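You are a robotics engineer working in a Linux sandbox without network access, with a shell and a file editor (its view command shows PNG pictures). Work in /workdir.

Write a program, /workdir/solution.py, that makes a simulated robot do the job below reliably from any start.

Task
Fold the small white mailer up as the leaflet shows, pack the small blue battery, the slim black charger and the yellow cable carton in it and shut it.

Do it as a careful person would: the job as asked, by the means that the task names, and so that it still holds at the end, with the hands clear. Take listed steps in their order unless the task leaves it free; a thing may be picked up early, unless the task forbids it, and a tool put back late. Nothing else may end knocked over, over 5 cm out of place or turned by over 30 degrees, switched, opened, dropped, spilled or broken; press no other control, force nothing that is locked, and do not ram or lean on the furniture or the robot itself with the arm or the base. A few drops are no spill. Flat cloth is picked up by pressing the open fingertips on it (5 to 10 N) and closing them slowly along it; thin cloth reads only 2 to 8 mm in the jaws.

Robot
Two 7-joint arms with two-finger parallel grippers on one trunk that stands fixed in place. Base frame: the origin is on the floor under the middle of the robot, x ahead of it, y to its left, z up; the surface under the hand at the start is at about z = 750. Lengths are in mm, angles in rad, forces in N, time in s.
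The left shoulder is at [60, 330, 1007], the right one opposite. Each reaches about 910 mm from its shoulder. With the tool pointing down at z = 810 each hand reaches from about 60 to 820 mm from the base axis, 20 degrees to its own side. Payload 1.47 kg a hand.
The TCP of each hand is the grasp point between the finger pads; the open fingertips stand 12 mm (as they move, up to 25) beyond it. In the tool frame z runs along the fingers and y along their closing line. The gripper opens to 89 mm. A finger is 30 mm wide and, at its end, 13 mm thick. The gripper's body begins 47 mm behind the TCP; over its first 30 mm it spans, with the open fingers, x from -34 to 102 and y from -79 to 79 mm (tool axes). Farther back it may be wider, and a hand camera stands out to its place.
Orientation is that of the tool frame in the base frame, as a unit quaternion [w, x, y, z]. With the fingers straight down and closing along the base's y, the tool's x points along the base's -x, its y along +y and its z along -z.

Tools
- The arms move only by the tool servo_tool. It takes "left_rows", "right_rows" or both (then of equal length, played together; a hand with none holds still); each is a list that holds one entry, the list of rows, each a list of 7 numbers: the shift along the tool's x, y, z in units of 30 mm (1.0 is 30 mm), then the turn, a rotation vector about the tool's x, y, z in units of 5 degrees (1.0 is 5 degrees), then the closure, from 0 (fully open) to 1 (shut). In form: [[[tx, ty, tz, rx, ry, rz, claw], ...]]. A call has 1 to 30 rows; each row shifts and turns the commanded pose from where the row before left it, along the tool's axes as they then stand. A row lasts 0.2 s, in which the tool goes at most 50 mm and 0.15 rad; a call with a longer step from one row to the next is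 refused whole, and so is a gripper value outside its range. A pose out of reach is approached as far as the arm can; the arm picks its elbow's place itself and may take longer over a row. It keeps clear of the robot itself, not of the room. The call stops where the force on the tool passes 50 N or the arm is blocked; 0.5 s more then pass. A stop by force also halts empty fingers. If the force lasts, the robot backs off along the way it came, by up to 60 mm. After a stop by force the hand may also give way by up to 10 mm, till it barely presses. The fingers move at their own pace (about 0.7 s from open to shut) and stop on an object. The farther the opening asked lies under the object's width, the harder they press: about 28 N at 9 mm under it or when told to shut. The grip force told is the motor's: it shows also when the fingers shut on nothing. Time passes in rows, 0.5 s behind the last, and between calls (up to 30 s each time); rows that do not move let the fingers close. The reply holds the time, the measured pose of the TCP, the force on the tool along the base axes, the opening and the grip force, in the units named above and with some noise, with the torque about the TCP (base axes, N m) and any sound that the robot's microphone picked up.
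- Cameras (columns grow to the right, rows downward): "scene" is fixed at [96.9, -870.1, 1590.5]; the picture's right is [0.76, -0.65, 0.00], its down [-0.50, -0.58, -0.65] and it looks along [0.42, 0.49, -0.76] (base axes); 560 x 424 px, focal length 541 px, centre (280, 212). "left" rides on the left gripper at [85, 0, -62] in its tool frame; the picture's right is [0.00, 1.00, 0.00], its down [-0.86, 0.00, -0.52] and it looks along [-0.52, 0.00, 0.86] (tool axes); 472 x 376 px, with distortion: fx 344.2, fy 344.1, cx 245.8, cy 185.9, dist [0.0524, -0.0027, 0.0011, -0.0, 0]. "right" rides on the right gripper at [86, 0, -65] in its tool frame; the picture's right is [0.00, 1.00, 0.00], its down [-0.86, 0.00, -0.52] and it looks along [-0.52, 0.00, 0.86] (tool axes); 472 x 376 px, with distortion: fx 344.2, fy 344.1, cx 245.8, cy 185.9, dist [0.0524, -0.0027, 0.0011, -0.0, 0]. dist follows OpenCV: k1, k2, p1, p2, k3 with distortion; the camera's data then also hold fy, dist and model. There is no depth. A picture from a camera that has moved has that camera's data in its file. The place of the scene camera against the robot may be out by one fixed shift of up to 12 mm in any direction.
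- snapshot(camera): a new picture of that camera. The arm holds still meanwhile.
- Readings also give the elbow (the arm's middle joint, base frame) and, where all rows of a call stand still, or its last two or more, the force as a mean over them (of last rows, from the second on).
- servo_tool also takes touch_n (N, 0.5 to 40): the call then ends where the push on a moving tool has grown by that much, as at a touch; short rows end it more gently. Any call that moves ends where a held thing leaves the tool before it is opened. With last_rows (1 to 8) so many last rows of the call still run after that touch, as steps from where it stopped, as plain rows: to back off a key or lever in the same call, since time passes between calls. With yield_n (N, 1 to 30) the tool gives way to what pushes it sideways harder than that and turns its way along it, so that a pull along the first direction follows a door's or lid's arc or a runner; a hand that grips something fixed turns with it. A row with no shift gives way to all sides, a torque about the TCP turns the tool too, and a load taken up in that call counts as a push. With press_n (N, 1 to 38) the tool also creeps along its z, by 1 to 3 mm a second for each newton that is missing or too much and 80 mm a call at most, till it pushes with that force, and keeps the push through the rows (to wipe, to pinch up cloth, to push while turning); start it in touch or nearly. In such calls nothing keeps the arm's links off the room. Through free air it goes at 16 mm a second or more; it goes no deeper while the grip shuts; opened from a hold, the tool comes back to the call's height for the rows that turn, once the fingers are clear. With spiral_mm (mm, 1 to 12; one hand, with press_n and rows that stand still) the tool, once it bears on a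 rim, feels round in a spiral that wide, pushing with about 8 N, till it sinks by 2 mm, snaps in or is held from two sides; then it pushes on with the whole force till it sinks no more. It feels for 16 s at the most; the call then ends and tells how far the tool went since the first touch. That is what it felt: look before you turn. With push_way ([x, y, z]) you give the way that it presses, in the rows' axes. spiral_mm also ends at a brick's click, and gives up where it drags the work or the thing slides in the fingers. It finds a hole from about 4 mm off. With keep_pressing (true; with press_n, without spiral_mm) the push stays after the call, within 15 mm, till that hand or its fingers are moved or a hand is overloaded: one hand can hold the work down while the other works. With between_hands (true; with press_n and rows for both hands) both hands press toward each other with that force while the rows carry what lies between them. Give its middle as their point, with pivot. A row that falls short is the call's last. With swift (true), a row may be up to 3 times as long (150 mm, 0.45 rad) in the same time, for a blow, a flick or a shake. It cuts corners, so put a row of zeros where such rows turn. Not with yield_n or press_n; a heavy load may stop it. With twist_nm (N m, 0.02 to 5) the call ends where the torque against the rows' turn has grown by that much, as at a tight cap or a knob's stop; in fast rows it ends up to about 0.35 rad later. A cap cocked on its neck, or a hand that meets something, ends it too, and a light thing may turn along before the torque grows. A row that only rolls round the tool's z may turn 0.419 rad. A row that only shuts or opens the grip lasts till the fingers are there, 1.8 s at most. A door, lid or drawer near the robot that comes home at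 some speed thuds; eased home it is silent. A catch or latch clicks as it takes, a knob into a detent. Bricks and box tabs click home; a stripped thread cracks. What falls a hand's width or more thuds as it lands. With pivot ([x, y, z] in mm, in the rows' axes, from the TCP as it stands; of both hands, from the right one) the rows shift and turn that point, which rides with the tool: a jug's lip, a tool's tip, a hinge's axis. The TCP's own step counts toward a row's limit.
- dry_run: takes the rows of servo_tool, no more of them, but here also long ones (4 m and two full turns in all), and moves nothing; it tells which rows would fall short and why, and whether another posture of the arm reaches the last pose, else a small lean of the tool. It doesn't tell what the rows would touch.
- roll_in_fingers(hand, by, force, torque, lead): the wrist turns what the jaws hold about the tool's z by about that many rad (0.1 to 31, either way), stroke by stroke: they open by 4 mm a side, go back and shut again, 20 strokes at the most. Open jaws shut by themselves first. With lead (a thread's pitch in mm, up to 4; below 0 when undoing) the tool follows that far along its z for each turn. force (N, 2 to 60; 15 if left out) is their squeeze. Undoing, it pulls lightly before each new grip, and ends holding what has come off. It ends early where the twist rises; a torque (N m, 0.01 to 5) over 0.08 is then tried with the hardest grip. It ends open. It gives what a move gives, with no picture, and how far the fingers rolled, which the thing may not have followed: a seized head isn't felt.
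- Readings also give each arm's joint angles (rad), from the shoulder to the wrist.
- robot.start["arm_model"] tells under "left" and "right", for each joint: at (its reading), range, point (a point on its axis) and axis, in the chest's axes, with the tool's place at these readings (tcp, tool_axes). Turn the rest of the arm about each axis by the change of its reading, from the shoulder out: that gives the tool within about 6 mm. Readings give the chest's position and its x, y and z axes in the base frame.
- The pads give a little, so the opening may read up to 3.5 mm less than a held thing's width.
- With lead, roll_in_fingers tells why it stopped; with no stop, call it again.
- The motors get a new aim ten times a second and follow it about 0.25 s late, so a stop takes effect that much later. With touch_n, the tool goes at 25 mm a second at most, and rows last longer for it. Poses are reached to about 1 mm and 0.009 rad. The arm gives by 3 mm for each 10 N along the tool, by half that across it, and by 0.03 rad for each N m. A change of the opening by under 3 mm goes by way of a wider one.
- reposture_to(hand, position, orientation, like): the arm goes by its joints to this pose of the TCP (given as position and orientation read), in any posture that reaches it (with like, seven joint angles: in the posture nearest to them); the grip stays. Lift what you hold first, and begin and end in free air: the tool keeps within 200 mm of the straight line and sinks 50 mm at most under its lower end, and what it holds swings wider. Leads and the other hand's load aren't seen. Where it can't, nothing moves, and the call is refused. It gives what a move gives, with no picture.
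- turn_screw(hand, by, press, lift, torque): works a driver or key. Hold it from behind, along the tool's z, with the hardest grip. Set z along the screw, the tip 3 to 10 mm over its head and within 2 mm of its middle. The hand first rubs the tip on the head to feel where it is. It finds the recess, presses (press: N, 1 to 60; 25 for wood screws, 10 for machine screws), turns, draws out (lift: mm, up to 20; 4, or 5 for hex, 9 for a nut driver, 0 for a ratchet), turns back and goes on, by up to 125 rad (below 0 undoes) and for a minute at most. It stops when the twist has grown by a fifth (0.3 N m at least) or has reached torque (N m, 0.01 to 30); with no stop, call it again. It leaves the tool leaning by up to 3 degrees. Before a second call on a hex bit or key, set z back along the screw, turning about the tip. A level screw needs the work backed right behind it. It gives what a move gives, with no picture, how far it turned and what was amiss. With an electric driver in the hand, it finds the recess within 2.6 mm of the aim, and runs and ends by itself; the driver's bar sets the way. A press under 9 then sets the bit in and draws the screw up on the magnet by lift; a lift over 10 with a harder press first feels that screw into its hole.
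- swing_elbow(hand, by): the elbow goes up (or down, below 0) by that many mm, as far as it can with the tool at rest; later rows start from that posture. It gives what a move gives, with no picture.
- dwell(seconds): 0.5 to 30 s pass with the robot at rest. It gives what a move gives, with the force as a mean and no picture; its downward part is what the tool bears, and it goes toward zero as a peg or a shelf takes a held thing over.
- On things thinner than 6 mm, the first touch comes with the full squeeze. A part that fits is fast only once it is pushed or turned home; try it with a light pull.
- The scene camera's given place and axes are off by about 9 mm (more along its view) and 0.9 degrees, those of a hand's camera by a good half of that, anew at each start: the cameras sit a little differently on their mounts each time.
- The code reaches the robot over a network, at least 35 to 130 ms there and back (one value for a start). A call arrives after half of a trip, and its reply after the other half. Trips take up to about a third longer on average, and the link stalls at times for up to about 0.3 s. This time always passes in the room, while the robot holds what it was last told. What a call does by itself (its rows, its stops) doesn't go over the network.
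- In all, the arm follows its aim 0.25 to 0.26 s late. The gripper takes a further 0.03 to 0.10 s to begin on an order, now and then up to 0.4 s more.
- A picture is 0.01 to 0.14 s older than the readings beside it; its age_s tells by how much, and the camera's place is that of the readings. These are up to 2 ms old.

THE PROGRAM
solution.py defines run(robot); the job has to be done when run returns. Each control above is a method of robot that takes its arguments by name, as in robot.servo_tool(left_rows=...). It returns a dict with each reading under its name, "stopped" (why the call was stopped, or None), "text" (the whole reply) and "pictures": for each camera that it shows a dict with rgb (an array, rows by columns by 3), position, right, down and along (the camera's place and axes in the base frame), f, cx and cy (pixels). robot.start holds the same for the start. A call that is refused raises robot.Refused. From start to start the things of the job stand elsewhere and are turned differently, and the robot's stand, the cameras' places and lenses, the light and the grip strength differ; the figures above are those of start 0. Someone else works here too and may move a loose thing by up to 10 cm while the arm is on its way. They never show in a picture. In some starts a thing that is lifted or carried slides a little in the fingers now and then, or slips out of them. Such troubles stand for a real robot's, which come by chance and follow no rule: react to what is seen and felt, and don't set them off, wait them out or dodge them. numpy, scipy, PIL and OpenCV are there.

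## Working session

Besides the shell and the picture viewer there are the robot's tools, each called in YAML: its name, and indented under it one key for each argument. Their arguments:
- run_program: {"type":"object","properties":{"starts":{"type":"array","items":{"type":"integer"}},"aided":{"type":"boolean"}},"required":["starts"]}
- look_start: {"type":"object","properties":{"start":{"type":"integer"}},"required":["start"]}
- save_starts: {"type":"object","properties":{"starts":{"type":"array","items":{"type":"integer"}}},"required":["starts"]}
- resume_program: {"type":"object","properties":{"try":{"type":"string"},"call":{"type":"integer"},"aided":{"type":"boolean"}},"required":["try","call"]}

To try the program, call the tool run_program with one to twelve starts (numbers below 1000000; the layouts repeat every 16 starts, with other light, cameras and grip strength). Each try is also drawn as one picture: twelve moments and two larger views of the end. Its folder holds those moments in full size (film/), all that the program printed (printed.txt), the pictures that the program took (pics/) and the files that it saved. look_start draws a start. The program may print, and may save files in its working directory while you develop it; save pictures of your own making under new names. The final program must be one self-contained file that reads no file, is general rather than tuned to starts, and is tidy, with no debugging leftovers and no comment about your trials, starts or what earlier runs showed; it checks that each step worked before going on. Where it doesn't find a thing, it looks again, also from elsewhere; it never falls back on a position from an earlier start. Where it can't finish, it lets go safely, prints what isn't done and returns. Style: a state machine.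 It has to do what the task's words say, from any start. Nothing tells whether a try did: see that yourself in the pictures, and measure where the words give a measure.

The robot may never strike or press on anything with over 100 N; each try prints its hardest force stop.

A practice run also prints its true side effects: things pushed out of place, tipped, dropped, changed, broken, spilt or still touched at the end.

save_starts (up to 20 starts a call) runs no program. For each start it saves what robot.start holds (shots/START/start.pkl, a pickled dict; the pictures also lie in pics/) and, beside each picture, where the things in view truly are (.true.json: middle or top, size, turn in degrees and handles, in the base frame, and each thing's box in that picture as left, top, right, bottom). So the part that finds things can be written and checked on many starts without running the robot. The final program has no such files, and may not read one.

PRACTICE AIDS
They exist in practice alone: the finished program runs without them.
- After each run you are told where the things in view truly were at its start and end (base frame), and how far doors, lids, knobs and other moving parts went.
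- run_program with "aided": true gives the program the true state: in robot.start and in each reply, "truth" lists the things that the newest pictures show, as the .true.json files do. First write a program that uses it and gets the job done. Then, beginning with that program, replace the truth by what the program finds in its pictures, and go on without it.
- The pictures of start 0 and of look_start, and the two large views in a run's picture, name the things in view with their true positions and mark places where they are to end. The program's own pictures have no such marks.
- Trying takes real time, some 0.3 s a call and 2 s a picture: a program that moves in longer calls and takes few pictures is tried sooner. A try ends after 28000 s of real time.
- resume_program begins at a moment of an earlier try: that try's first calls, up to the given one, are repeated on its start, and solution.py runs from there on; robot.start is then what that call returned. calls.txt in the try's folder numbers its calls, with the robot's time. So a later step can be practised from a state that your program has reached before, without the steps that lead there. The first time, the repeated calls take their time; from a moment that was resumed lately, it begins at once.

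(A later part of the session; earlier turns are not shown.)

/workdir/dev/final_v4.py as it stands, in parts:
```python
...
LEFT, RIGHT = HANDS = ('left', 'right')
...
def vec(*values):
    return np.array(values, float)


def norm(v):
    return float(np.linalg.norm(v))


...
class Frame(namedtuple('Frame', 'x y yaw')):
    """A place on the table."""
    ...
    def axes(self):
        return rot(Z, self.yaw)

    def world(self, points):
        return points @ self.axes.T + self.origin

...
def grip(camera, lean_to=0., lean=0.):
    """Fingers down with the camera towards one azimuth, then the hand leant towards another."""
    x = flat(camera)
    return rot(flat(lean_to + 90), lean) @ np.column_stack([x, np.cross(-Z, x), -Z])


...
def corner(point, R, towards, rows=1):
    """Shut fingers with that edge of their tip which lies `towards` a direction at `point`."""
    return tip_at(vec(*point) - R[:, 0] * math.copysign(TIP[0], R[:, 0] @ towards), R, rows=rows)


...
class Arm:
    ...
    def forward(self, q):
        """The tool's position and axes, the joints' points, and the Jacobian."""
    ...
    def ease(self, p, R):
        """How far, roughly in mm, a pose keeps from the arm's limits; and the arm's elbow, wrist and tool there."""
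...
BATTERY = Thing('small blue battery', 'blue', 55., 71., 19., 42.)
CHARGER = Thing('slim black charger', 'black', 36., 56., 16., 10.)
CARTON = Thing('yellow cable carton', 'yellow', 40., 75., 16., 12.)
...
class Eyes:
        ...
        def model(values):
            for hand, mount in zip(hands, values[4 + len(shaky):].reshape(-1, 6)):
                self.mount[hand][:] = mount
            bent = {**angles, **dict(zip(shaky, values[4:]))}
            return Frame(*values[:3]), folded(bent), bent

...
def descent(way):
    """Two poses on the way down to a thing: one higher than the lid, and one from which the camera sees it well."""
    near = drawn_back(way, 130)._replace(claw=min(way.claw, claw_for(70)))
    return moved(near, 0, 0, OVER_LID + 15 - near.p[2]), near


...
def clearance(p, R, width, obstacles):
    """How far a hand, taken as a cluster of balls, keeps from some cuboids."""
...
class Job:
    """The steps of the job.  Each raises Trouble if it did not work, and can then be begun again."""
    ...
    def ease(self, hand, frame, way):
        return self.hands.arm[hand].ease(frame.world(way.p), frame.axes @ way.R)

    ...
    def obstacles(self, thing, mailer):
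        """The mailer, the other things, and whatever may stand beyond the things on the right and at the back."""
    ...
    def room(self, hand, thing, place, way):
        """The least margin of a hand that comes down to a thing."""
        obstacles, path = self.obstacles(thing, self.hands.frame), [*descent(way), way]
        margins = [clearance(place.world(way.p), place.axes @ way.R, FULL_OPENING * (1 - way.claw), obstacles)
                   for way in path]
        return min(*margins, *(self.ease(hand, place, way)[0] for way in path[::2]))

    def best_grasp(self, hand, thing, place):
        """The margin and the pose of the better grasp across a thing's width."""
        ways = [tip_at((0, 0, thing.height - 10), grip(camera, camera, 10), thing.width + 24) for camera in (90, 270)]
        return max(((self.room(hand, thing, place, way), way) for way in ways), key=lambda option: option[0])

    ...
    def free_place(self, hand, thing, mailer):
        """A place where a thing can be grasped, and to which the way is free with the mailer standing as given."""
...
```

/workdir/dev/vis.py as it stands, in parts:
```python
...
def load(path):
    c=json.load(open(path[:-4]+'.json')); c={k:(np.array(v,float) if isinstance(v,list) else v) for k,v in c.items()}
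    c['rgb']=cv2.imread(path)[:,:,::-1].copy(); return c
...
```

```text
truly, at the start (base frame, mm): small white mailer middle [436.0, 34.0, 751.0], turned -84.0 degrees; small blue battery middle [587.0, 328.0, 759.0], turned -5.0 degrees; small white mailer inside top [440.0, 34.0, 753.0], turned -84.0 degrees; slim black charger middle [631.0, -311.0, 758.0], turned -91.0 degrees; yellow cable carton middle [707.0, -158.0, 758.0], turned -111.0 degrees; small white mailer right inner wall middle [456.0, -154.0, 751.0], turned to -0.0 degrees (shut 90.0, open 0.0); small white mailer right wall top middle [453.0, -120.0, 751.0], turned to -0.0 degrees (shut 90.0, open 0.0); small white mailer right outer wall middle [449.0, -86.0, 751.0], turned to -0.0 degrees (shut 90.0, open 0.0); small white mailer left outer wall middle [424.0, 153.0, 751.0], turned to -0.0 degrees (shut 90.0, open 0.0); small white mailer left wall top middle [420.0, 188.0, 751.0], turned to -0.0 degrees (shut 90.0, open 0.0); small white mailer left inner wall middle [417.0, 221.0, 751.0], turned to -0.0 degrees (shut 90.0, open 0.0); small white mailer left back ear middle [506.0, 149.0, 751.0], turned to 0.0 degrees (shut 90.0, open 0.0); small white mailer right back ear middle [529.0, -65.0, 751.0], turned to 0.0 degrees (shut 90.0, open 0.0); small white mailer left front ear middle [344.0, 132.0, 751.0], turned to -0.0 degrees (shut 90.0, open 0.0); small white mailer right front ear middle [367.0, -82.0, 751.0], turned to -0.0 degrees (shut 90.0, open 0.0); small white mailer back wall middle [519.0, 42.0, 751.0], turned to -0.0 degrees (shut 90.0, open 0.0)
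truly, at the end (base frame, mm): small white mailer left wall top middle [404.0, 96.0, 815.0], turned to 89.4 degrees (shut 90.0, open 0.0); small white mailer left outer wall middle [404.0, 99.0, 783.0], turned to 89.5 degrees (shut 90.0, open 0.0); small white mailer left lid wing middle [407.0, 87.0, 789.0], turned to 90.1 degrees (shut 90.0, open 0.0); small white mailer left front ear middle [372.0, 96.0, 784.0], turned to 89.4 degrees (shut 90.0, open 0.0); small white mailer right wall top middle [401.0, -75.0, 814.0], turned to 92.9 degrees (shut 90.0, open 0.0); small white mailer lid middle [405.0, 11.0, 812.0], turned to 93.0 degrees (shut 90.0, open 0.0); small white mailer right outer wall middle [401.0, -78.0, 783.0], turned to 89.6 degrees (shut 90.0, open 0.0); small white mailer right lid wing middle [405.0, -66.0, 789.0], turned to 91.0 degrees (shut 90.0, open 0.0); small white mailer right front ear middle [370.0, -74.0, 784.0], turned to 89.4 degrees (shut 90.0, open 0.0); small white mailer right inner wall middle [402.0, -71.0, 784.0], turned to 86.4 degrees (shut 90.0, open 0.0); small white mailer back wall middle [454.0, 10.0, 783.0], turned to 89.6 degrees (shut 90.0, open 0.0); small white mailer tuck flap middle [355.0, 11.0, 782.0], turned to 86.3 degrees (shut 90.0, open 0.0); small white mailer front wall middle [348.0, 11.0, 783.0], turned to 84.5 degrees (shut 90.0, open 0.0); mailer leaflet middle [648.0, -570.0, 883.0], turned -91.0 degrees
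truly, parts that move: small white mailer right inner wall turns from 90 (shut) to 0 (open) degrees: -0 at the start, -0.1 to 108.5 on the way, 86.4 at the end; small white mailer right wall top turns from 90 (shut) to 0 (open) degrees: -0 at the start, -1.1 to 97.5 on the way, 92.9 at the end; small white mailer right outer wall turns from 90 (shut) to 0 (open) degrees: -0 at the start, -0 to 90.6 on the way, 89.6 at the end; small white mailer left outer wall turns from 90 (shut) to 0 (open) degrees: -0 at the start, -0 to 90.6 on the way, 89.5 at the end; small white mailer left wall top turns from 90 (shut) to 0 (open) degrees: -0 at the start, -0 to 97.1 on the way, 89.4 at the end; small white mailer left inner wall turns from 90 (shut) to 0 (open) degrees: -0 at the start, -0 to 108.7 on the way, 90 at the end; small white mailer left back ear turns from 90 (shut) to 0 (open) degrees: 0 at the start, -44.3 to 172 on the way, 89.4 at the end; small white mailer right back ear turns from 90 (shut) to 0 (open) degrees: 0 at the start, -44.3 to 172 on the way, 89.4 at the end
The mailer is folded, packed and shut.

start 214: the program ran to its end; ended at 669 s after 313 calls; force stops 0; side effects: none; picture: runs/093_start214/film.png
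truly, at the start (base frame, mm): small white mailer middle [571.0, 96.0, 751.0], turned -50.0 degrees; small blue battery middle [681.0, 348.0, 759.0], turned 177.0 degrees; small white mailer inside top [574.0, 98.0, 753.0], turned -50.0 degrees; slim black charger middle [795.0, -64.0, 758.0], turned -29.0 degrees; yellow cable carton middle [789.0, -208.0, 758.0], turned -32.0 degrees; small white mailer right front ear middle [578.0, -39.0, 751.0], turned to -0.0 degrees (shut 90.0, open 0.0); small white mailer left inner wall middle [449.0, 240.0, 751.0], turned to -0.0 degrees (shut 90.0, open 0.0); small white mailer left wall top middle [471.0, 214.0, 751.0], turned to -0.0 degrees (shut 90.0, open 0.0); small white mailer front wall middle [508.0, 42.0, 751.0], turned to 0.0 degrees (shut 90.0, open 0.0); small white mailer left outer wall middle [493.0, 187.0, 751.0], turned to -0.0 degrees (shut 90.0, open 0.0); small white mailer left front ear middle [439.0, 125.0, 751.0], turned to -0.0 degrees (shut 90.0, open 0.0); small white mailer left back ear middle [564.0, 230.0, 751.0], turned to 0.0 degrees (shut 90.0, open 0.0); small white mailer right outer wall middle [649.0, 4.0, 751.0], turned to -0.0 degrees (shut 90.0, open 0.0); small white mailer right wall top middle [671.0, -22.0, 751.0], turned to -0.0 degrees (shut 90.0, open 0.0); red switch of the socket block middle [530.0, 455.0, 778.0], turned to -12.0 degrees (shut -12.0, open 12.0); small white mailer right inner wall middle [693.0, -48.0, 751.0], turned to -0.0 degrees (shut 90.0, open 0.0)
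truly, at the end (base frame, mm): small white mailer middle [449.0, 76.0, 751.0], turned -90.0 degrees; small blue battery middle [681.0, 348.0, 759.0], turned 177.0 degrees; slim black charger middle [836.0, 25.0, 758.0], turned -25.0 degrees; yellow cable carton middle [789.0, -208.0, 758.0], turned -32.0 degrees; small white mailer left lid wing middle [510.0, 176.0, 864.0], turned to 1.2 degrees (shut 90.0, open 0.0); small white mailer tuck flap middle [515.0, 76.0, 942.0], turned to 1.0 degrees (shut 90.0, open 0.0); small white mailer left wall top middle [449.0, 161.0, 815.0], turned to 86.6 degrees (shut 90.0, open 0.0); small white mailer left inner wall middle [449.0, 157.0, 784.0], turned to 92.7 degrees (shut 90.0, open 0.0); small white mailer lid middle [510.0, 76.0, 864.0], turned to 0.8 degrees (shut 90.0, open 0.0); red switch of the socket block middle [530.0, 455.0, 778.0], turned to -12.0 degrees (shut -12.0, open 12.0); small white mailer right lid wing middle [510.0, -24.0, 864.0], turned to 0.0 degrees (shut 90.0, open 0.0); flat white carton of floss middle [983.0, -79.0, 758.0], turned -91.0 degrees; white usb charger middle [977.0, -115.0, 766.0], turned -2.0 degrees; small white mailer back wall middle [504.0, 76.0, 783.0], turned to 84.9 degrees (shut 90.0, open 0.0); small white mailer front wall middle [396.0, 76.0, 783.0], turned to 85.6 degrees (shut 90.0, open 0.0); slim white toothbrush carton middle [989.0, -148.0, 762.0], turned -91.0 degrees
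truly, parts that move: small white mailer right front ear turns from 90 (shut) to 0 (open) degrees: -0 at the start, -30.2 to 172 on the way, 89.4 at the end; small white mailer left inner wall turns from 90 (shut) to 0 (open) degrees: -0 at the start, -0 to 109.3 on the way, 92.7 at the end; small white mailer left wall top turns from 90 (shut) to 0 (open) degrees: -0 at the start, -0 to 94.4 on the way, 86.6 at the end; small white mailer front wall turns from 90 (shut) to 0 (open) degrees: 0 at the start, 0 to 148 on the way, 85.6 at the end; small white mailer left outer wall turns from 90 (shut) to 0 (open) degrees: -0 at the start, -0 to 90.7 on the way, 89.5 at the end; small white mailer left front ear turns from 90 (shut) to 0 (open) degrees: -0 at the start, -30.2 to 172 on the way, 89.4 at the end; small white mailer left back ear turns from 90 (shut) to 0 (open) degrees: 0 at the start, -36.3 to 172 on the way, 89.4 at the end; small white mailer right outer wall turns from 90 (shut) to 0 (open) degrees: -0 at the start, -0 to 90.7 on the way, 89.5 at the end
Trouble in "pack the charger": there was nothing under the fingers
Trouble in "pack the charger": the arm stopped (out of reach)
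Trouble in "pack the charger": the arm stopped (out of reach)
Trouble in "pack the charger": the arm stopped (out of reach)
Trouble in "pack the charger": the arm stopped (out of reach)
Trouble in "pack the charger": the arm stopped (out of reach)
Trouble in "pack the charger": the arm stopped (out of reach)
Trouble in "pack the charger": the arm stopped (out of reach)
Not done: pack the charger, pack the cable carton, pack the battery, fold the left wing, fold the right wing, fold the flap, shut the lid

start 215: the program ran to its end; ended at 681 s after 334 calls; force stops 0; side effects: none; picture: runs/093_start215/film.png
truly, at the start (base frame, mm): small white mailer middle [342.0, 128.0, 751.0], turned -119.0 degrees; small blue battery middle [525.0, 342.0, 759.0], turned 60.0 degrees; small white mailer inside top [346.0, 126.0, 753.0], turned -119.0 degrees; slim black charger middle [621.0, -92.0, 758.0], turned 51.0 degrees; yellow cable carton middle [520.0, -169.0, 758.0], turned -167.0 degrees; small white mailer right lid wing middle [437.0, -39.0, 751.0], turned to 0.0 degrees (shut 90.0, open 0.0); small white mailer right back ear middle [361.0, -5.0, 751.0], turned to 0.0 degrees (shut 90.0, open 0.0); small white mailer left inner wall middle [434.0, 294.0, 751.0], turned to -0.0 degrees (shut 90.0, open 0.0); small white mailer left wall top middle [417.0, 264.0, 751.0], turned to -0.0 degrees (shut 90.0, open 0.0); small white mailer tuck flap middle [554.0, 11.0, 751.0], turned to -0.0 degrees (shut 90.0, open 0.0); small white mailer lid middle [486.0, 49.0, 751.0], turned to -0.0 degrees (shut 90.0, open 0.0); small white mailer left outer wall middle [400.0, 233.0, 751.0], turned to -0.0 degrees (shut 90.0, open 0.0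); small white mailer left front ear middle [323.0, 262.0, 751.0], turned to -0.0 degrees (shut 90.0, open 0.0); small white mailer back wall middle [415.0, 88.0, 751.0], turned to -0.0 degrees (shut 90.0, open 0.0); small white mailer left back ear middle [466.0, 183.0, 751.0], turned to 0.0 degrees (shut 90.0, open 0.0); small white mailer right wall top middle [267.0, -7.0, 751.0], turned to -0.0 degrees (shut 90.0, open 0.0)
truly, at the end (base frame, mm): small white mailer left wall top middle [379.0, 171.0, 815.0], turned to 87.0 degrees (shut 90.0, open 0.0); small white mailer left outer wall middle [379.0, 174.0, 783.0], turned to 89.5 degrees (shut 90.0, open 0.0); small white mailer left lid wing middle [382.0, 163.0, 789.0], turned to 90.1 degrees (shut 90.0, open 0.0); small white mailer left inner wall middle [379.0, 167.0, 784.0], turned to 92.3 degrees (shut 90.0, open 0.0); small white mailer left front ear middle [347.0, 171.0, 784.0], turned to 89.4 degrees (shut 90.0, open 0.0); small white mailer right wall top middle [376.0, 1.0, 814.0], turned to 92.1 degrees (shut 90.0, open 0.0); small white mailer lid middle [380.0, 86.0, 812.0], turned to 93.2 degrees (shut 90.0, open 0.0); small white mailer right outer wall middle [376.0, -3.0, 783.0], turned to 89.5 degrees (shut 90.0, open 0.0); small white mailer right lid wing middle [380.0, 9.0, 789.0], turned to 90.5 degrees (shut 90.0, open 0.0); small white mailer right inner wall middle [376.0, 4.0, 784.0], turned to 87.2 degrees (shut 90.0, open 0.0); small white mailer right front ear middle [344.0, 1.0, 784.0], turned to 89.5 degrees (shut 90.0, open 0.0); small white mailer back wall middle [429.0, 85.0, 783.0], turned to 89.4 degrees (shut 90.0, open 0.0); small white mailer tuck flap middle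 [329.0, 86.0, 782.0], turned to 86.1 degrees (shut 90.0, open 0.0); small white mailer front wall middle [323.0, 87.0, 783.0], turned to 84.2 degrees (shut 90.0, open 0.0); red switch of the socket block middle [380.0, 555.0, 778.0], turned to -12.0 degrees (shut -12.0, open 12.0); mailer leaflet middle [541.0, -461.0, 883.0], turned -89.0 degrees
truly, parts that move: small white mailer right lid wing turns from 90 (shut) to 0 (open) degrees: 0 at the start, 0 to 172 on the way, 90.5 at the end; small white mailer right back ear turns from 90 (shut) to 0 (open) degrees: 0 at the start, -43.2 to 172 on the way, 89.4 at the end; small white mailer left inner wall turns from 90 (shut) to 0 (open) degrees: -0 at the start, -0 to 101.9 on the way, 92.3 at the end; small white mailer left wall top turns from 90 (shut) to 0 (open) degrees: -0 at the start, -0 to 95.4 on the way, 87 at the end; small white mailer tuck flap turns from 90 (shut) to 0 (open) degrees: -0 at the start, -0.5 to 112 on the way, 86.1 at the end; small white mailer lid turns from 90 (shut) to 0 (open) degrees: -0 at the start, -7 to 93.5 on the way, 93.2 at the end; small white mailer left outer wall turns from 90 (shut) to 0 (open) degrees: -0 at the start, -0 to 90.7 on the way, 89.5 at the end; small white mailer left front ear turns from 90 (shut) to 0 (open) degrees: -0 at the start, -1.3 to 172 on the way, 89.4 at the end
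The mailer is folded, packed and shut.

start 216: the program ran to its end; ended at 678 s after 331 calls; force stops 0; side effects: none; picture: runs/093_start216/film.png
truly, at the start (base frame, mm): small white mailer middle [484.0, 35.0, 751.0], turned -89.0 degrees; small blue battery middle [651.0, 280.0, 759.0], turned -34.0 degrees; small white mailer inside top [488.0, 35.0, 753.0], turned -89.0 degrees; slim black charger middle [575.0, -246.0, 758.0], turned 107.0 degrees; yellow cable carton middle [587.0, -321.0, 758.0], turned -111.0 degrees; small white mailer right inner wall middle [486.0, -154.0, 751.0], turned to 0.0 degrees (shut 90.0, open 0.0); small white mailer right wall top middle [485.0, -120.0, 751.0], turned to -0.0 degrees (shut 90.0, open 0.0); small white mailer right front ear middle [403.0, -74.0, 751.0], turned to -0.0 degrees (shut 90.0, open 0.0); small white mailer right outer wall middle [485.0, -85.0, 751.0], turned to -0.0 degrees (shut 90.0, open 0.0); small white mailer left front ear middle [401.0, 141.0, 751.0], turned to -0.0 degrees (shut 90.0, open 0.0); small white mailer left outer wall middle [482.0, 155.0, 751.0], turned to -0.0 degrees (shut 90.0, open 0.0); small white mailer left wall top middle [482.0, 190.0, 751.0], turned to -0.0 degrees (shut 90.0, open 0.0); small white mailer left inner wall middle [481.0, 224.0, 751.0], turned to 0.0 degrees (shut 90.0, open 0.0); small white mailer left back ear middle [564.0, 143.0, 751.0], turned to 0.0 degrees (shut 90.0, open 0.0); small white mailer front wall middle [401.0, 34.0, 751.0], turned to 0.0 degrees (shut 90.0, open 0.0); small white mailer right back ear middle [566.0, -72.0, 751.0], turned to 0.0 degrees (shut 90.0, open 0.0)
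truly, at the end (base frame, mm): small white mailer left wall top middle [401.0, 99.0, 815.0], turned to 88.6 degrees (shut 90.0, open 0.0); small white mailer left outer wall middle [401.0, 103.0, 783.0], turned to 89.5 degrees (shut 90.0, open 0.0); small white mailer left lid wing middle [405.0, 91.0, 789.0], turned to 90.3 degrees (shut 90.0, open 0.0); small white mailer left inner wall middle [401.0, 95.0, 784.0], turned to 90.8 degrees (shut 90.0, open 0.0); small white mailer left front ear middle [369.0, 100.0, 784.0], turned to 89.4 degrees (shut 90.0, open 0.0); small white mailer right wall top middle [397.0, -71.0, 814.0], turned to 92.0 degrees (shut 90.0, open 0.0); small white mailer lid middle [402.0, 14.0, 812.0], turned to 93.8 degrees (shut 90.0, open 0.0); small white mailer right outer wall middle [397.0, -75.0, 783.0], turned to 89.5 degrees (shut 90.0, open 0.0); small white mailer right lid wing middle [402.0, -63.0, 789.0], turned to 90.0 degrees (shut 90.0, open 0.0); small white mailer right back ear middle [427.0, -72.0, 782.0], turned to 89.4 degrees (shut 90.0, open 0.0); small white mailer right inner wall middle [397.0, -67.0, 784.0], turned to 87.4 degrees (shut 90.0, open 0.0); small white mailer right front ear middle [365.0, -70.0, 784.0], turned to 89.5 degrees (shut 90.0, open 0.0); small white mailer back wall middle [451.0, 13.0, 783.0], turned to 88.9 degrees (shut 90.0, open 0.0); small white mailer tuck flap middle [352.0, 15.0, 782.0], turned to 85.4 degrees (shut 90.0, open 0.0); small white mailer front wall middle [345.0, 15.0, 783.0], turned to 84.2 degrees (shut 90.0, open 0.0)
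truly, parts that move: small white mailer right inner wall turns from 90 (shut) to 0 (open) degrees: 0 at the start, 0 to 105.1 on the way, 87.4 at the end; small white mailer right wall top turns from 90 (shut) to 0 (open) degrees: -0 at the start, -1.1 to 96.5 on the way, 92 at the end; small white mailer right front ear turns from 90 (shut) to 0 (open) degrees: -0 at the start, -36.2 to 172 on the way, 89.5 at the end; small white mailer right outer wall turns from 90 (shut) to 0 (open) degrees: -0 at the start, -0 to 90.7 on the way, 89.5 at the end; small white mailer left front ear turns from 90 (shut) to 0 (open) degrees: -0 at the start, -36.2 to 172 on the way, 89.4 at the end; small white mailer left outer wall turns from 90 (shut) to 0 (open) degrees: -0 at the start, -0 to 90.6 on the way, 89.5 at the end; small white mailer left wall top turns from 90 (shut) to 0 (open) degrees: -0 at the start, -0 to 96.6 on the way, 88.6 at the end; small white mailer left inner wall turns from 90 (shut) to 0 (open) degrees: 0 at the start, 0 to 104 on the way, 90.8 at the end
The mailer is folded, packed and shut.

start 217: the program ran to its end; ended at 740 s after 362 calls; force stops 0; side effects: none; picture: runs/093_start217/film.png
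truly, at the start (base frame, mm): small white mailer middle [613.0, 115.0, 751.0], turned 3.0 degrees; small blue battery middle [635.0, 436.0, 759.0], turned 129.0 degrees; small white mailer inside top [613.0, 119.0, 753.0], turned 3.0 degrees; slim black charger middle [742.0, -61.0, 758.0], turned -30.0 degrees; yellow cable carton middle [733.0, -169.0, 758.0], turned 28.0 degrees; small white mailer left back ear middle [501.0, 190.0, 751.0], turned to 0.0 degrees (shut 90.0, open 0.0); small white mailer left lid wing middle [504.0, 273.0, 751.0], turned to 0.0 degrees (shut 90.0, open 0.0); small white mailer left inner wall middle [425.0, 104.0, 751.0], turned to -0.0 degrees (shut 90.0, open 0.0); small white mailer left wall top middle [459.0, 106.0, 751.0], turned to -0.0 degrees (shut 90.0, open 0.0); small white mailer left outer wall middle [494.0, 108.0, 751.0], turned to -0.0 degrees (shut 90.0, open 0.0); small white mailer left front ear middle [511.0, 28.0, 751.0], turned to -0.0 degrees (shut 90.0, open 0.0); small white mailer lid middle [603.0, 280.0, 751.0], turned to -0.0 degrees (shut 90.0, open 0.0); small white mailer back wall middle [608.0, 198.0, 751.0], turned to -0.0 degrees (shut 90.0, open 0.0); small white mailer tuck flap middle [599.0, 357.0, 751.0], turned to -0.0 degrees (shut 90.0, open 0.0); small white mailer front wall middle [618.0, 33.0, 751.0], turned to 0.0 degrees (shut 90.0, open 0.0); small white mailer right lid wing middle [703.0, 285.0, 751.0], turned to 0.0 degrees (shut 90.0, open 0.0)
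truly, at the end (base frame, mm): small white mailer left wall top middle [451.0, 171.0, 815.0], turned to 86.7 degrees (shut 90.0, open 0.0); small white mailer left outer wall middle [451.0, 174.0, 783.0], turned to 89.5 degrees (shut 90.0, open 0.0); small white mailer left lid wing middle [454.0, 163.0, 789.0], turned to 89.5 degrees (shut 90.0, open 0.0); small white mailer left inner wall middle [450.0, 167.0, 784.0], turned to 92.7 degrees (shut 90.0, open 0.0); small white mailer left front ear middle [418.0, 172.0, 784.0], turned to 89.4 degrees (shut 90.0, open 0.0); small white mailer right wall top middle [444.0, 0.0, 815.0], turned to 84.7 degrees (shut 90.0, open 0.0); small white mailer lid middle [450.0, 85.0, 812.0], turned to 93.8 degrees (shut 90.0, open 0.0); small white mailer right outer wall middle [444.0, -3.0, 783.0], turned to 89.5 degrees (shut 90.0, open 0.0); small white mailer right lid wing middle [448.0, 9.0, 789.0], turned to 90.2 degrees (shut 90.0, open 0.0); small white mailer right inner wall middle [444.0, 4.0, 784.0], turned to 94.6 degrees (shut 90.0, open 0.0); small white mailer right front ear middle [411.0, 2.0, 784.0], turned to 89.4 degrees (shut 90.0, open 0.0); small white mailer right back ear middle [474.0, -1.0, 782.0], turned to 89.4 degrees (shut 90.0, open 0.0); small white mailer back wall middle [499.0, 84.0, 783.0], turned to 88.8 degrees (shut 90.0, open 0.0); small white mailer tuck flap middle [400.0, 87.0, 782.0], turned to 85.4 degrees (shut 90.0, open 0.0); small white mailer front wall middle [392.0, 88.0, 782.0], turned to 83.2 degrees (shut 90.0, open 0.0); mailer leaflet middle [689.0, -444.0, 883.0], turned -88.0 degrees
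truly, parts that move: small white mailer left back ear turns from 90 (shut) to 0 (open) degrees: 0 at the start, -35.4 to 172 on the way, 89.4 at the end; small white mailer left lid wing turns from 90 (shut) to 0 (open) degrees: 0 at the start, 0 to 172 on the way, 89.5 at the end; small white mailer left inner wall turns from 90 (shut) to 0 (open) degrees: -0 at the start, -0 to 105.2 on the way, 92.7 at the end; small white mailer left wall top turns from 90 (shut) to 0 (open) degrees: -0 at the start, -0 to 94.3 on the way, 86.7 at the end; small white mailer left outer wall turns from 90 (shut) to 0 (open) degrees: -0 at the start, -0 to 90.8 on the way, 89.5 at the end; small white mailer left front ear turns from 90 (shut) to 0 (open) degrees: -0 at the start, -27.7 to 172 on the way, 89.4 at the end; small white mailer lid turns from 90 (shut) to 0 (open) degrees: -0 at the start, -5.3 to 93.8 on the way, 93.8 at the end; small white mailer back wall turns from 90 (shut) to 0 (open) degrees: -0 at the start, -0 to 151.1 on the way, 88.8 at the end
Trouble in "pack the charger": the slim black charger is not in the fingers
The mailer is folded, packed and shut.

start 218: the program ran to its end; ended at 698 s after 348 calls; force stops 0; side effects: none; picture: runs/093_start218/film.png
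truly, at the start (base frame, mm): small white mailer middle [409.0, 86.0, 751.0], turned -121.0 degrees; small blue battery middle [665.0, 170.0, 759.0], turned -147.0 degrees; small white mailer inside top [412.0, 84.0, 753.0], turned -121.0 degrees; slim black charger middle [704.0, -88.0, 758.0], turned -147.0 degrees; yellow cable carton middle [539.0, -253.0, 758.0], turned 126.0 degrees; small white mailer left front ear middle [395.0, 220.0, 751.0], turned to -0.0 degrees (shut 90.0, open 0.0); small white mailer right lid wing middle [498.0, -85.0, 751.0], turned to 0.0 degrees (shut 90.0, open 0.0); small white mailer left outer wall middle [471.0, 189.0, 751.0], turned to -0.0 degrees (shut 90.0, open 0.0); small white mailer left wall top middle [489.0, 218.0, 751.0], turned to -0.0 degrees (shut 90.0, open 0.0); small white mailer right back ear middle [423.0, -48.0, 751.0], turned to 0.0 degrees (shut 90.0, open 0.0); small white mailer left inner wall middle [507.0, 247.0, 751.0], turned to -0.0 degrees (shut 90.0, open 0.0); small white mailer front wall middle [338.0, 129.0, 751.0], turned to 0.0 degrees (shut 90.0, open 0.0); small white mailer right inner wall middle [311.0, -76.0, 751.0], turned to -0.0 degrees (shut 90.0, open 0.0); small white mailer right wall top middle [329.0, -47.0, 751.0], turned to -0.0 degrees (shut 90.0, open 0.0); small white mailer right outer wall middle [347.0, -17.0, 751.0], turned to -0.0 degrees (shut 90.0, open 0.0); small white mailer left back ear middle [534.0, 136.0, 751.0], turned to 0.0 degrees (shut 90.0, open 0.0)
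truly, at the end (base frame, mm): small white mailer left wall top middle [375.0, 157.0, 815.0], turned to 88.0 degrees (shut 90.0, open 0.0); small white mailer left outer wall middle [375.0, 161.0, 783.0], turned to 89.5 degrees (shut 90.0, open 0.0); small white mailer left lid wing middle [378.0, 149.0, 789.0], turned to 90.3 degrees (shut 90.0, open 0.0); small white mailer left inner wall middle [375.0, 154.0, 784.0], turned to 91.4 degrees (shut 90.0, open 0.0); small white mailer left front ear middle [343.0, 158.0, 783.0], turned to 89.4 degrees (shut 90.0, open 0.0); small white mailer right wall top middle [369.0, -13.0, 814.0], turned to 94.8 degrees (shut 90.0, open 0.0); small white mailer lid middle [374.0, 72.0, 812.0], turned to 93.3 degrees (shut 90.0, open 0.0); small white mailer right outer wall middle [369.0, -16.0, 783.0], turned to 89.6 degrees (shut 90.0, open 0.0); small white mailer right lid wing middle [373.0, -5.0, 789.0], turned to 90.8 degrees (shut 90.0, open 0.0); small white mailer right inner wall middle [369.0, -9.0, 783.0], turned to 84.5 degrees (shut 90.0, open 0.0); small white mailer right front ear middle [337.0, -12.0, 783.0], turned to 89.4 degrees (shut 90.0, open 0.0); small white mailer back wall middle [424.0, 70.0, 783.0], turned to 89.3 degrees (shut 90.0, open 0.0); small white mailer tuck flap middle [324.0, 74.0, 782.0], turned to 86.0 degrees (shut 90.0, open 0.0); small white mailer front wall middle [318.0, 74.0, 783.0], turned to 84.9 degrees (shut 90.0, open 0.0); mailer leaflet middle [586.0, -538.0, 883.0], turned -93.0 degrees
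truly, parts that move: small white mailer left front ear turns from 90 (shut) to 0 (open) degrees: -0 at the start, -29.5 to 172 on the way, 89.4 at the end; small white mailer right lid wing turns from 90 (shut) to 0 (open) degrees: 0 at the start, 0 to 172 on the way, 90.8 at the end; small white mailer left outer wall turns from 90 (shut) to 0 (open) degrees: -0 at the start, -0 to 90.7 on the way, 89.5 at the end; small white mailer left wall top turns from 90 (shut) to 0 (open) degrees: -0 at the start, -0 to 94.5 on the way, 88 at the end; small white mailer right back ear turns from 90 (shut) to 0 (open) degrees: 0 at the start, -37.7 to 172 on the way, 89.4 at the end; small white mailer left inner wall turns from 90 (shut) to 0 (open) degrees: -0 at the start, -0 to 102.3 on the way, 91.4 at the end; small white mailer front wall turns from 90 (shut) to 0 (open) degrees: 0 at the start, 0 to 147.9 on the way, 84.9 at the end; small white mailer right inner wall turns from 90 (shut) to 0 (open) degrees: -0 at the start, -0.1 to 109.6 on the way, 84.5 at the end
The mailer is folded, packed and shut.

start 219: the program ran to its end; ended at 711 s after 339 calls; force stops 0; side effects: none; picture: runs/093_start219/film.png
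truly, at the start (base frame, mm): small white mailer middle [580.0, -80.0, 751.0], turned -83.0 degrees; small blue battery middle [708.0, 208.0, 759.0], turned 17.0 degrees; small white mailer inside top [584.0, -79.0, 753.0], turned -83.0 degrees; slim black charger middle [728.0, -272.0, 758.0], turned -133.0 degrees; yellow cable carton middle [795.0, -387.0, 758.0], turned -79.0 degrees; small white mailer left front ear middle [485.0, 17.0, 751.0], turned to -0.0 degrees (shut 90.0, open 0.0); small white mailer left inner wall middle [555.0, 108.0, 751.0], turned to -0.0 degrees (shut 90.0, open 0.0); small white mailer left wall top middle [560.0, 74.0, 751.0], turned to -0.0 degrees (shut 90.0, open 0.0); small white mailer left outer wall middle [564.0, 39.0, 751.0], turned to -0.0 degrees (shut 90.0, open 0.0); small white mailer front wall middle [498.0, -90.0, 751.0], turned to 0.0 degrees (shut 90.0, open 0.0); small white mailer left back ear middle [647.0, 37.0, 751.0], turned to 0.0 degrees (shut 90.0, open 0.0); small white mailer right front ear middle [512.0, -197.0, 751.0], turned to -0.0 degrees (shut 90.0, open 0.0); red switch of the socket block middle [530.0, 355.0, 778.0], turned to -12.0 degrees (shut -12.0, open 12.0); small white mailer back wall middle [662.0, -69.0, 751.0], turned to -0.0 degrees (shut 90.0, open 0.0); small white mailer right wall top middle [599.0, -233.0, 751.0], turned to -0.0 degrees (shut 90.0, open 0.0); small white mailer right inner wall middle [604.0, -267.0, 751.0], turned to -0.0 degrees (shut 90.0, open 0.0)
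truly, at the end (base frame, mm): small white mailer left wall top middle [446.0, 94.0, 815.0], turned to 90.0 degrees (shut 90.0, open 0.0); small white mailer left outer wall middle [446.0, 97.0, 783.0], turned to 89.5 degrees (shut 90.0, open 0.0); small white mailer left lid wing middle [449.0, 86.0, 789.0], turned to 90.6 degrees (shut 90.0, open 0.0); small white mailer left inner wall middle [446.0, 90.0, 784.0], turned to 89.3 degrees (shut 90.0, open 0.0); small white mailer left front ear middle [414.0, 94.0, 784.0], turned to 89.4 degrees (shut 90.0, open 0.0); small white mailer right wall top middle [445.0, -76.0, 814.0], turned to 92.1 degrees (shut 90.0, open 0.0); small white mailer lid middle [448.0, 9.0, 812.0], turned to 93.2 degrees (shut 90.0, open 0.0); small white mailer right outer wall middle [445.0, -80.0, 783.0], turned to 89.5 degrees (shut 90.0, open 0.0); small white mailer right lid wing middle [449.0, -68.0, 789.0], turned to 90.5 degrees (shut 90.0, open 0.0); small white mailer right inner wall middle [445.0, -72.0, 784.0], turned to 87.2 degrees (shut 90.0, open 0.0); small white mailer right front ear middle [413.0, -76.0, 784.0], turned to 89.4 degrees (shut 90.0, open 0.0); small white mailer back wall middle [497.0, 9.0, 783.0], turned to 89.5 degrees (shut 90.0, open 0.0); small white mailer tuck flap middle [398.0, 9.0, 782.0], turned to 86.1 degrees (shut 90.0, open 0.0); small white mailer front wall middle [391.0, 9.0, 783.0], turned to 84.2 degrees (shut 90.0, open 0.0)
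truly, parts that move: small white mailer left front ear turns from 90 (shut) to 0 (open) degrees: -0 at the start, -1.8 to 172 on the way, 89.4 at the end; small white mailer left inner wall turns from 90 (shut) to 0 (open) degrees: -0 at the start, -0 to 108.8 on the way, 89.3 at the end; small white mailer left wall top turns from 90 (shut) to 0 (open) degrees: -0 at the start, -0 to 94.6 on the way, 90 at the end; small white mailer left outer wall turns from 90 (shut) to 0 (open) degrees: -0 at the start, -0 to 90.9 on the way, 89.5 at the end; small white mailer front wall turns from 90 (shut) to 0 (open) degrees: 0 at the start, 0 to 135.6 on the way, 84.2 at the end; small white mailer left back ear turns from 90 (shut) to 0 (open) degrees: 0 at the start, -40.9 to 172 on the way, 89.4 at the end; small white mailer right front ear turns from 90 (shut) to 0 (open) degrees: -0 at the start, -1.8 to 172 on the way, 89.4 at the end; red switch of the socket block turns from -12 (shut) to 12 (open) degrees: -12 at the start, -12 to -12 on the way, -12 at the end
The mailer is folded, packed and shut.
```

View /workdir/runs/093_start214/film.png

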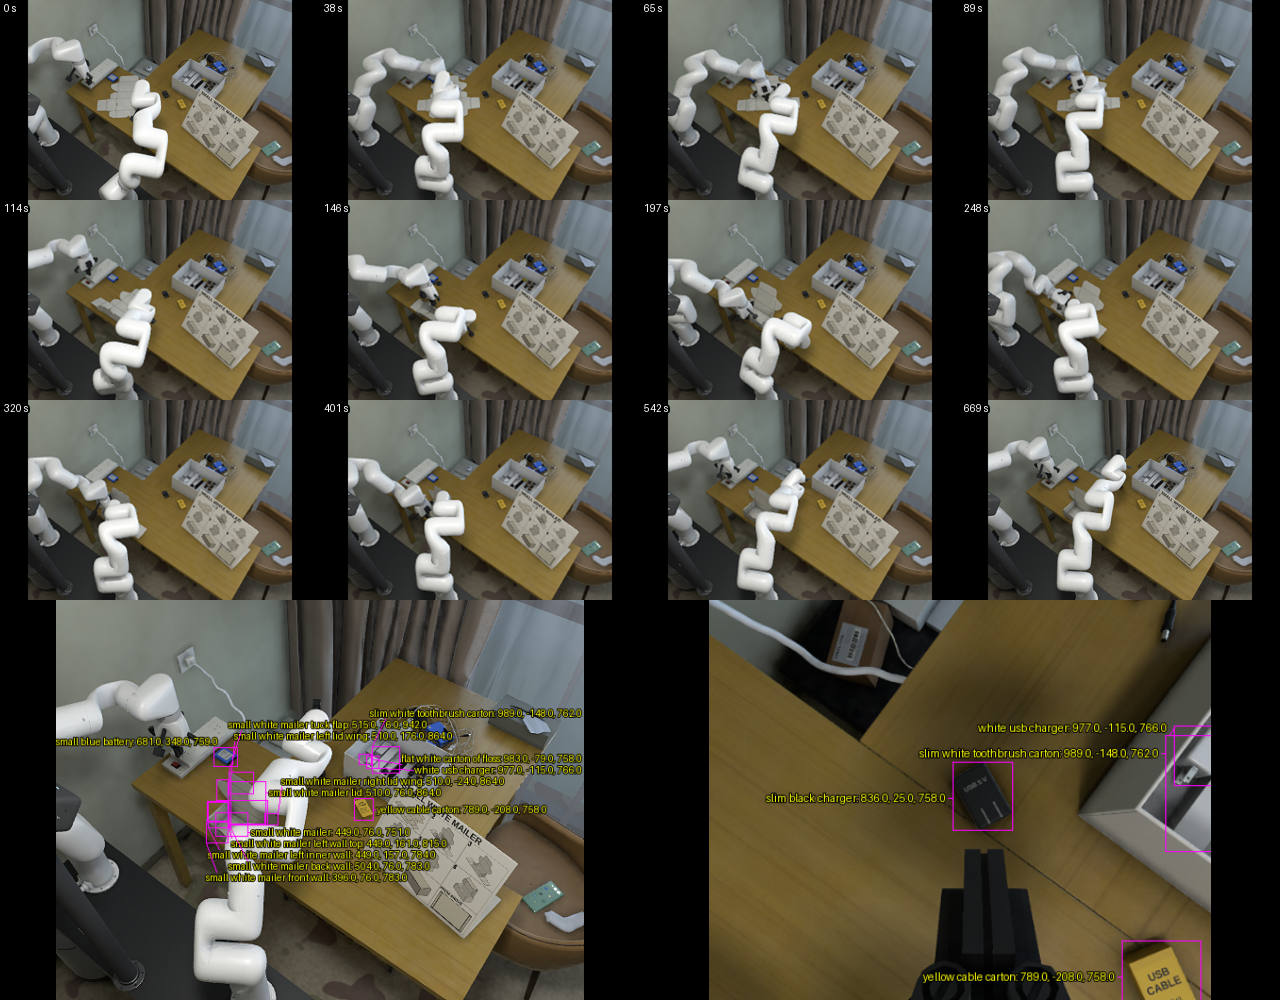

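```bash
cd /workdir; sed -n '/^class Arm/,/^class Hands/p' dev/a_base.py | grep -v '^$'; sed -n '205,250p' runs/093_start214/calls.txt | awk '{printf "%s %s %s; ", $1,$2,substr($4,1,5)}'; ls runs/093_start214/pics | grep png | tail -40 | tr '\n' ' '
```

```text
class Arm:
    """Foresees an arm's joint angles: it follows the tool with the least joint motion."""
    def __init__(self, model, chest):
        self.model = {key: np.array(value, float) for key, value in model.items()}
        self.chest = vec(*chest)
        self.shoulder = self.chest + self.model['point'][0]
    def forward(self, q):
        """The tool's position and axes, the joints' points, and the Jacobian."""
        model, R, shift, axes, points = self.model, np.eye(3), self.chest, [], []
        for axis, point, turn in zip(model['axis'], model['point'], q - model['at']):
            axes.append(R @ axis)
            points.append(R @ point + shift)
            step = expm(axis * turn)
            shift, R = shift + R @ (point - step @ point), R @ step
        p, axes, points = R @ model['tcp'] + shift, np.array(axes), np.array(points)
        return p, R @ model['tool_axes'].T, points, np.r_[np.cross(axes, p - points).T / 300, axes.T]
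    def follow(self, q, p, R, joints=np.ones(7)):
        """The joint angles for a pose near by, if only some joints may move."""
        for _ in range(2):
            at, axes, _, J = self.forward(q)
            J = J * joints
            step = J.T @ np.linalg.solve(J @ J.T + 1e-4 * np.eye(6), np.r_[(p - at) / 300, logm(R @ axes.T)])
            q = q + step / max(1., abs(step).max() / 0.5)
        return q
    def posture(self, p, R):
        """The joint angles that suit a pose: the elbow up, and turned inwards where it would stand out."""
        q, level = vec(self.model['at'][0], 0, 0, 1.9, 0, 1.2, 0), vec(1, 1, 0, 1, 1, 1, 1)
        q[0] += math.radians(wrap(heading(p - self.shoulder) - heading(self.forward(q)[0] - self.shoulder))) \
            * self.model['axis'][0, 2]
        at, axes = self.forward(q)[:2]
        (lean, camera), goal_lean = lean_and_camera(axes), lean_and_camera(R)[0]
        for t in (0.25, 0.5, 0.75, 1.):
            q = self.follow(q, at + t * (p - at), expm(lean + t * (goal_lean - lean)) @ grip(camera), level)
        q[6] += logm(self.forward(q)[1].T @ R)[2] * np.sign(self.model['axis'][6] @ self.model['tool_axes'][2])
        q = self.follow(q, p, R, level)
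        q[6] = (q[6] + 3.25) % math.tau - 3.25
        while q[1] < 0 and q[2] < 0.7 and q[6] > -2.9 and abs(self.elbow(q)[1]) > ELBOW_OUT - 35:
            q = self.follow(q + vec(-0.15, 0, 0.15, 0, 0, 0, 0), p, R, level)
        return q
    def ease(self, p, R):
        """How far, roughly in mm, a pose keeps from the arm's limits; and the arm's elbow, wrist and tool there."""
        q = self.posture(p, R)
        at, _, points, _ = self.forward(q)
        wrist = p - WRIST * R[:, 2]
        return min(640 - norm(points[5] - points[0]) - 5 * norm(at - p),
                   300 * (2.93 - q[3]), 200 * (q[5] - 0.15), 150 * (2.95 - abs(q[6])),
                   *(norm((wrist - shoulder)[:2]) - 190 for shoulder in SHOULDER.values())), \
            np.array([points[3], points[5], wrist, p])
    def elbow(self, q):
        return self.forward(q)[2][3]
    def stations(self, start, goal, tolerance):
        """Postures up to `goal`, so close together that the tool keeps to its straight line between them."""
        (p0, R0), (p1, R1) = self.forward(start)[:2], self.forward(goal)[:2]
        middle = (start + goal) / 2
        p, R = self.forward(middle)[:2]
        along = R0[:, 2] + R1[:, 2]
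        tilt, off = np.cross(R[:, 2], along / norm(along)), (p0 + p1) / 2 - p
        if norm(off) + 100 * norm(tilt) < tolerance or abs(goal - start).max() < 0.4:
            return [goal]
        middle = self.follow(middle, p + off, expm(tilt) @ R, vec(1, 1, 0, 1, 1, 1, 1))
        return self.stations(start, middle, tolerance * 1.1) + self.stations(middle, goal, tolerance * 1.1)
class Hands:
205 439.4 servo; 206 439.5 snaps; 207 439.6 snaps; 208 443.5 servo; 209 450.9 servo; 210 450.9 snaps; 211 453.6 servo; 212 455.1 servo; 213 458.6 servo; 214 459.9 servo; 215 461.8 servo; 216 462.7 servo; 217 464.9 servo; 218 466.3 servo; 219 467.7 servo; 220 467.7 snaps; 221 467.8 snaps; 222 472.7 servo; 223 481.7 servo; 224 481.8 snaps; 225 483.7 servo; 226 485.2 servo; 227 487.3 servo; 228 489.2 servo; 229 490.2 servo; 230 494.3 servo; 231 495.6 servo; 232 497.1 servo; 233 497.1 snaps; 234 497.2 snaps; 235 502.0 servo; 236 510.9 servo; 237 510.9 snaps; 238 512.8 servo; 239 514.2 servo; 240 515.2 servo; 241 516.5 servo; 242 518.0 repos; 243 519.0 repos; 244 520.3 servo; 245 521.3 servo; 246 525.5 servo; 247 526.9 servo; 248 528.2 servo; 249 528.3 snaps; 250 528.3 snaps; 003_left.png 004_right.png 009_left.png 010_right.png 014_right.png 022_right.png 051_right.png 078_left.png 085_left.png 111_left.png 119_right.png 141_right.png 148_left.png 164_left.png 202_left.png 211_right.png 245_left.png 246_right.png 250_right.png 260_left.png 261_right.png 265_right.png 274_left.png 275_right.png 279_right.png 291_left.png 292_right.png 296_right.png 306_left.png 307_right.png 311_right.png 320_left.png 321_right.png 324_right.png 337_left.png 338_right.png 341_right.png 351_left.png 352_right.png 355_right.png 
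```

```bash
cd /workdir && cat > dev/far.py <<'E'
import sys,pickle,glob,importlib.util,numpy as np,itertools
spec=importlib.util.spec_from_file_location('s',sys.argv[1]); S=importlib.util.module_from_spec(spec); spec.loader.exec_module(S)
globals().update({k:v for k,v in vars(S).items() if not k.startswith('__')})
class R_:
    start=pickle.load(open(sorted(glob.glob('/workdir/shots/*/start.pkl'))[0],'rb')); Refused=KeyError
job=Job(R_()); job.edge=380; job.hands.frame=job.home=Frame(449,76,-90)
job.loose={CHARGER:Frame(836,25,65),CARTON:Frame(789,-208,58),BATTERY:Frame(681,348,87)}; job.fence={t.name:-250 for t in job.loose}
thing=CHARGER; start=job.loose[thing]
E
cat > dev/far1.py <<'E'
exec(open('/workdir/dev/far.py').read())
for hand in HANDS:
    print(hand,'grasp',round(job.best_grasp(hand,thing,start)[0]))
    try: goal=job.free_place(hand,thing,job.hands.frame)
    except Trouble as t: print(t); continue
    print('goal',np.round(goal), round(job.best_grasp(hand,thing,goal)[0]))
    for lean,flip in ((15,0),(25,0),(35,180),(45,180),(55,180),(45,90),(45,270)):
        out=[]
        for az in range(0,360,30):
            w=corner((0,0,thing.height),grip(az+flip,az,lean),-Z)
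            out.append((round(min(job.room(hand,thing,p,w) for p in (start,goal))),(az+65)%360,[round(job.ease(hand,start,x)[0]) for x in (*descent(w),w)],[round(clearance(p.world(w.p),p.axes@w.R,0,job.obstacles(thing,job.hands.frame))) for p in (start,goal)]))
        print(' ',lean,flip,*sorted(out)[-2:])
arm=job.hands.arm[RIGHT]
for q3 in (0,.3,.5,.7,1.,1.3): 
    P=arm.forward(vec(0,0,0,q3,0,1,0))[2]; print(q3, round(norm(P[5]-P[0])),end='; ')
print(arm.model['range'].round(2).tolist())
E
python3 dev/far1.py dev/final_v4.py
```

```text
left grasp -425
goal [679. 157.  65.] 0
  15 0 (-388, 185, [-370, -306, -388], [-29, 23]) (-366, 155, [-336, -247, -366], [-30, 36])
  25 0 (-160, 185, [-58, 5, -160], [-12, 3]) (-90, 155, [-41, -43, -90], [-17, 23])
  35 180 (-38, 185, [35, 54, -5], [-12, -38]) (-22, 155, [63, 39, 9], [-12, 12])
  45 180 (-17, 125, [57, 70, 6], [-17, 35]) (-12, 155, [17, -29, -11], [-12, -10])
  55 180 (-47, 185, [75, 66, 22], [-10, -47]) (-17, 125, [84, 88, 15], [-17, 27])
  45 90 (-37, 125, [19, -23, 3], [-17, 22]) (-17, 155, [16, -29, -17], [-12, -11])
  45 270 (-21, 125, [53, 67, 3], [-21, 47]) (-17, 155, [16, -29, -17], [-12, -11])
right grasp -689
goal [ 679. -107.   65.] 30
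  15 0 (-449, 185, [-449, -355, -445], [-29, 55]) (-438, 215, [-422, -343, -438], [-32, 68])
  25 0 (-258, 185, [-145, -6, -258], [-12, 50]) (-229, 215, [-70, 1, -229], [-17, 45])
  35 180 (-53, 185, [29, 48, -53], [-12, 31]) (-27, 215, [40, 58, -27], [-17, 24])
  45 180 (-15, 215, [38, 0, 10], [-13, 13]) (-12, 185, [69, 36, 4], [-12, 19])
  55 180 (-30, 185, [43, 37, 11], [-10, 15]) (-15, 215, [-1, -1, -8], [-12, 17])
  45 90 (-21, 215, [39, 1, 14], [-21, -2]) (-6, 185, [62, 5, 15], [-6, 17])
  45 270 (-14, 215, [39, 1, 14], [-14, -2]) (-8, 185, [72, 38, 5], [-4, 1])
0 636; 0.3 648; 0.5 648; 0.7 642; 1.0 620; 1.3 585; [[-3.05, 3.05], [-2.02, 2.06], [-3.05, 3.05], [-0.05, 3.16], [-3.05, 3.05], [-1.66, 3.11], [-3.05, 3.05]]
```

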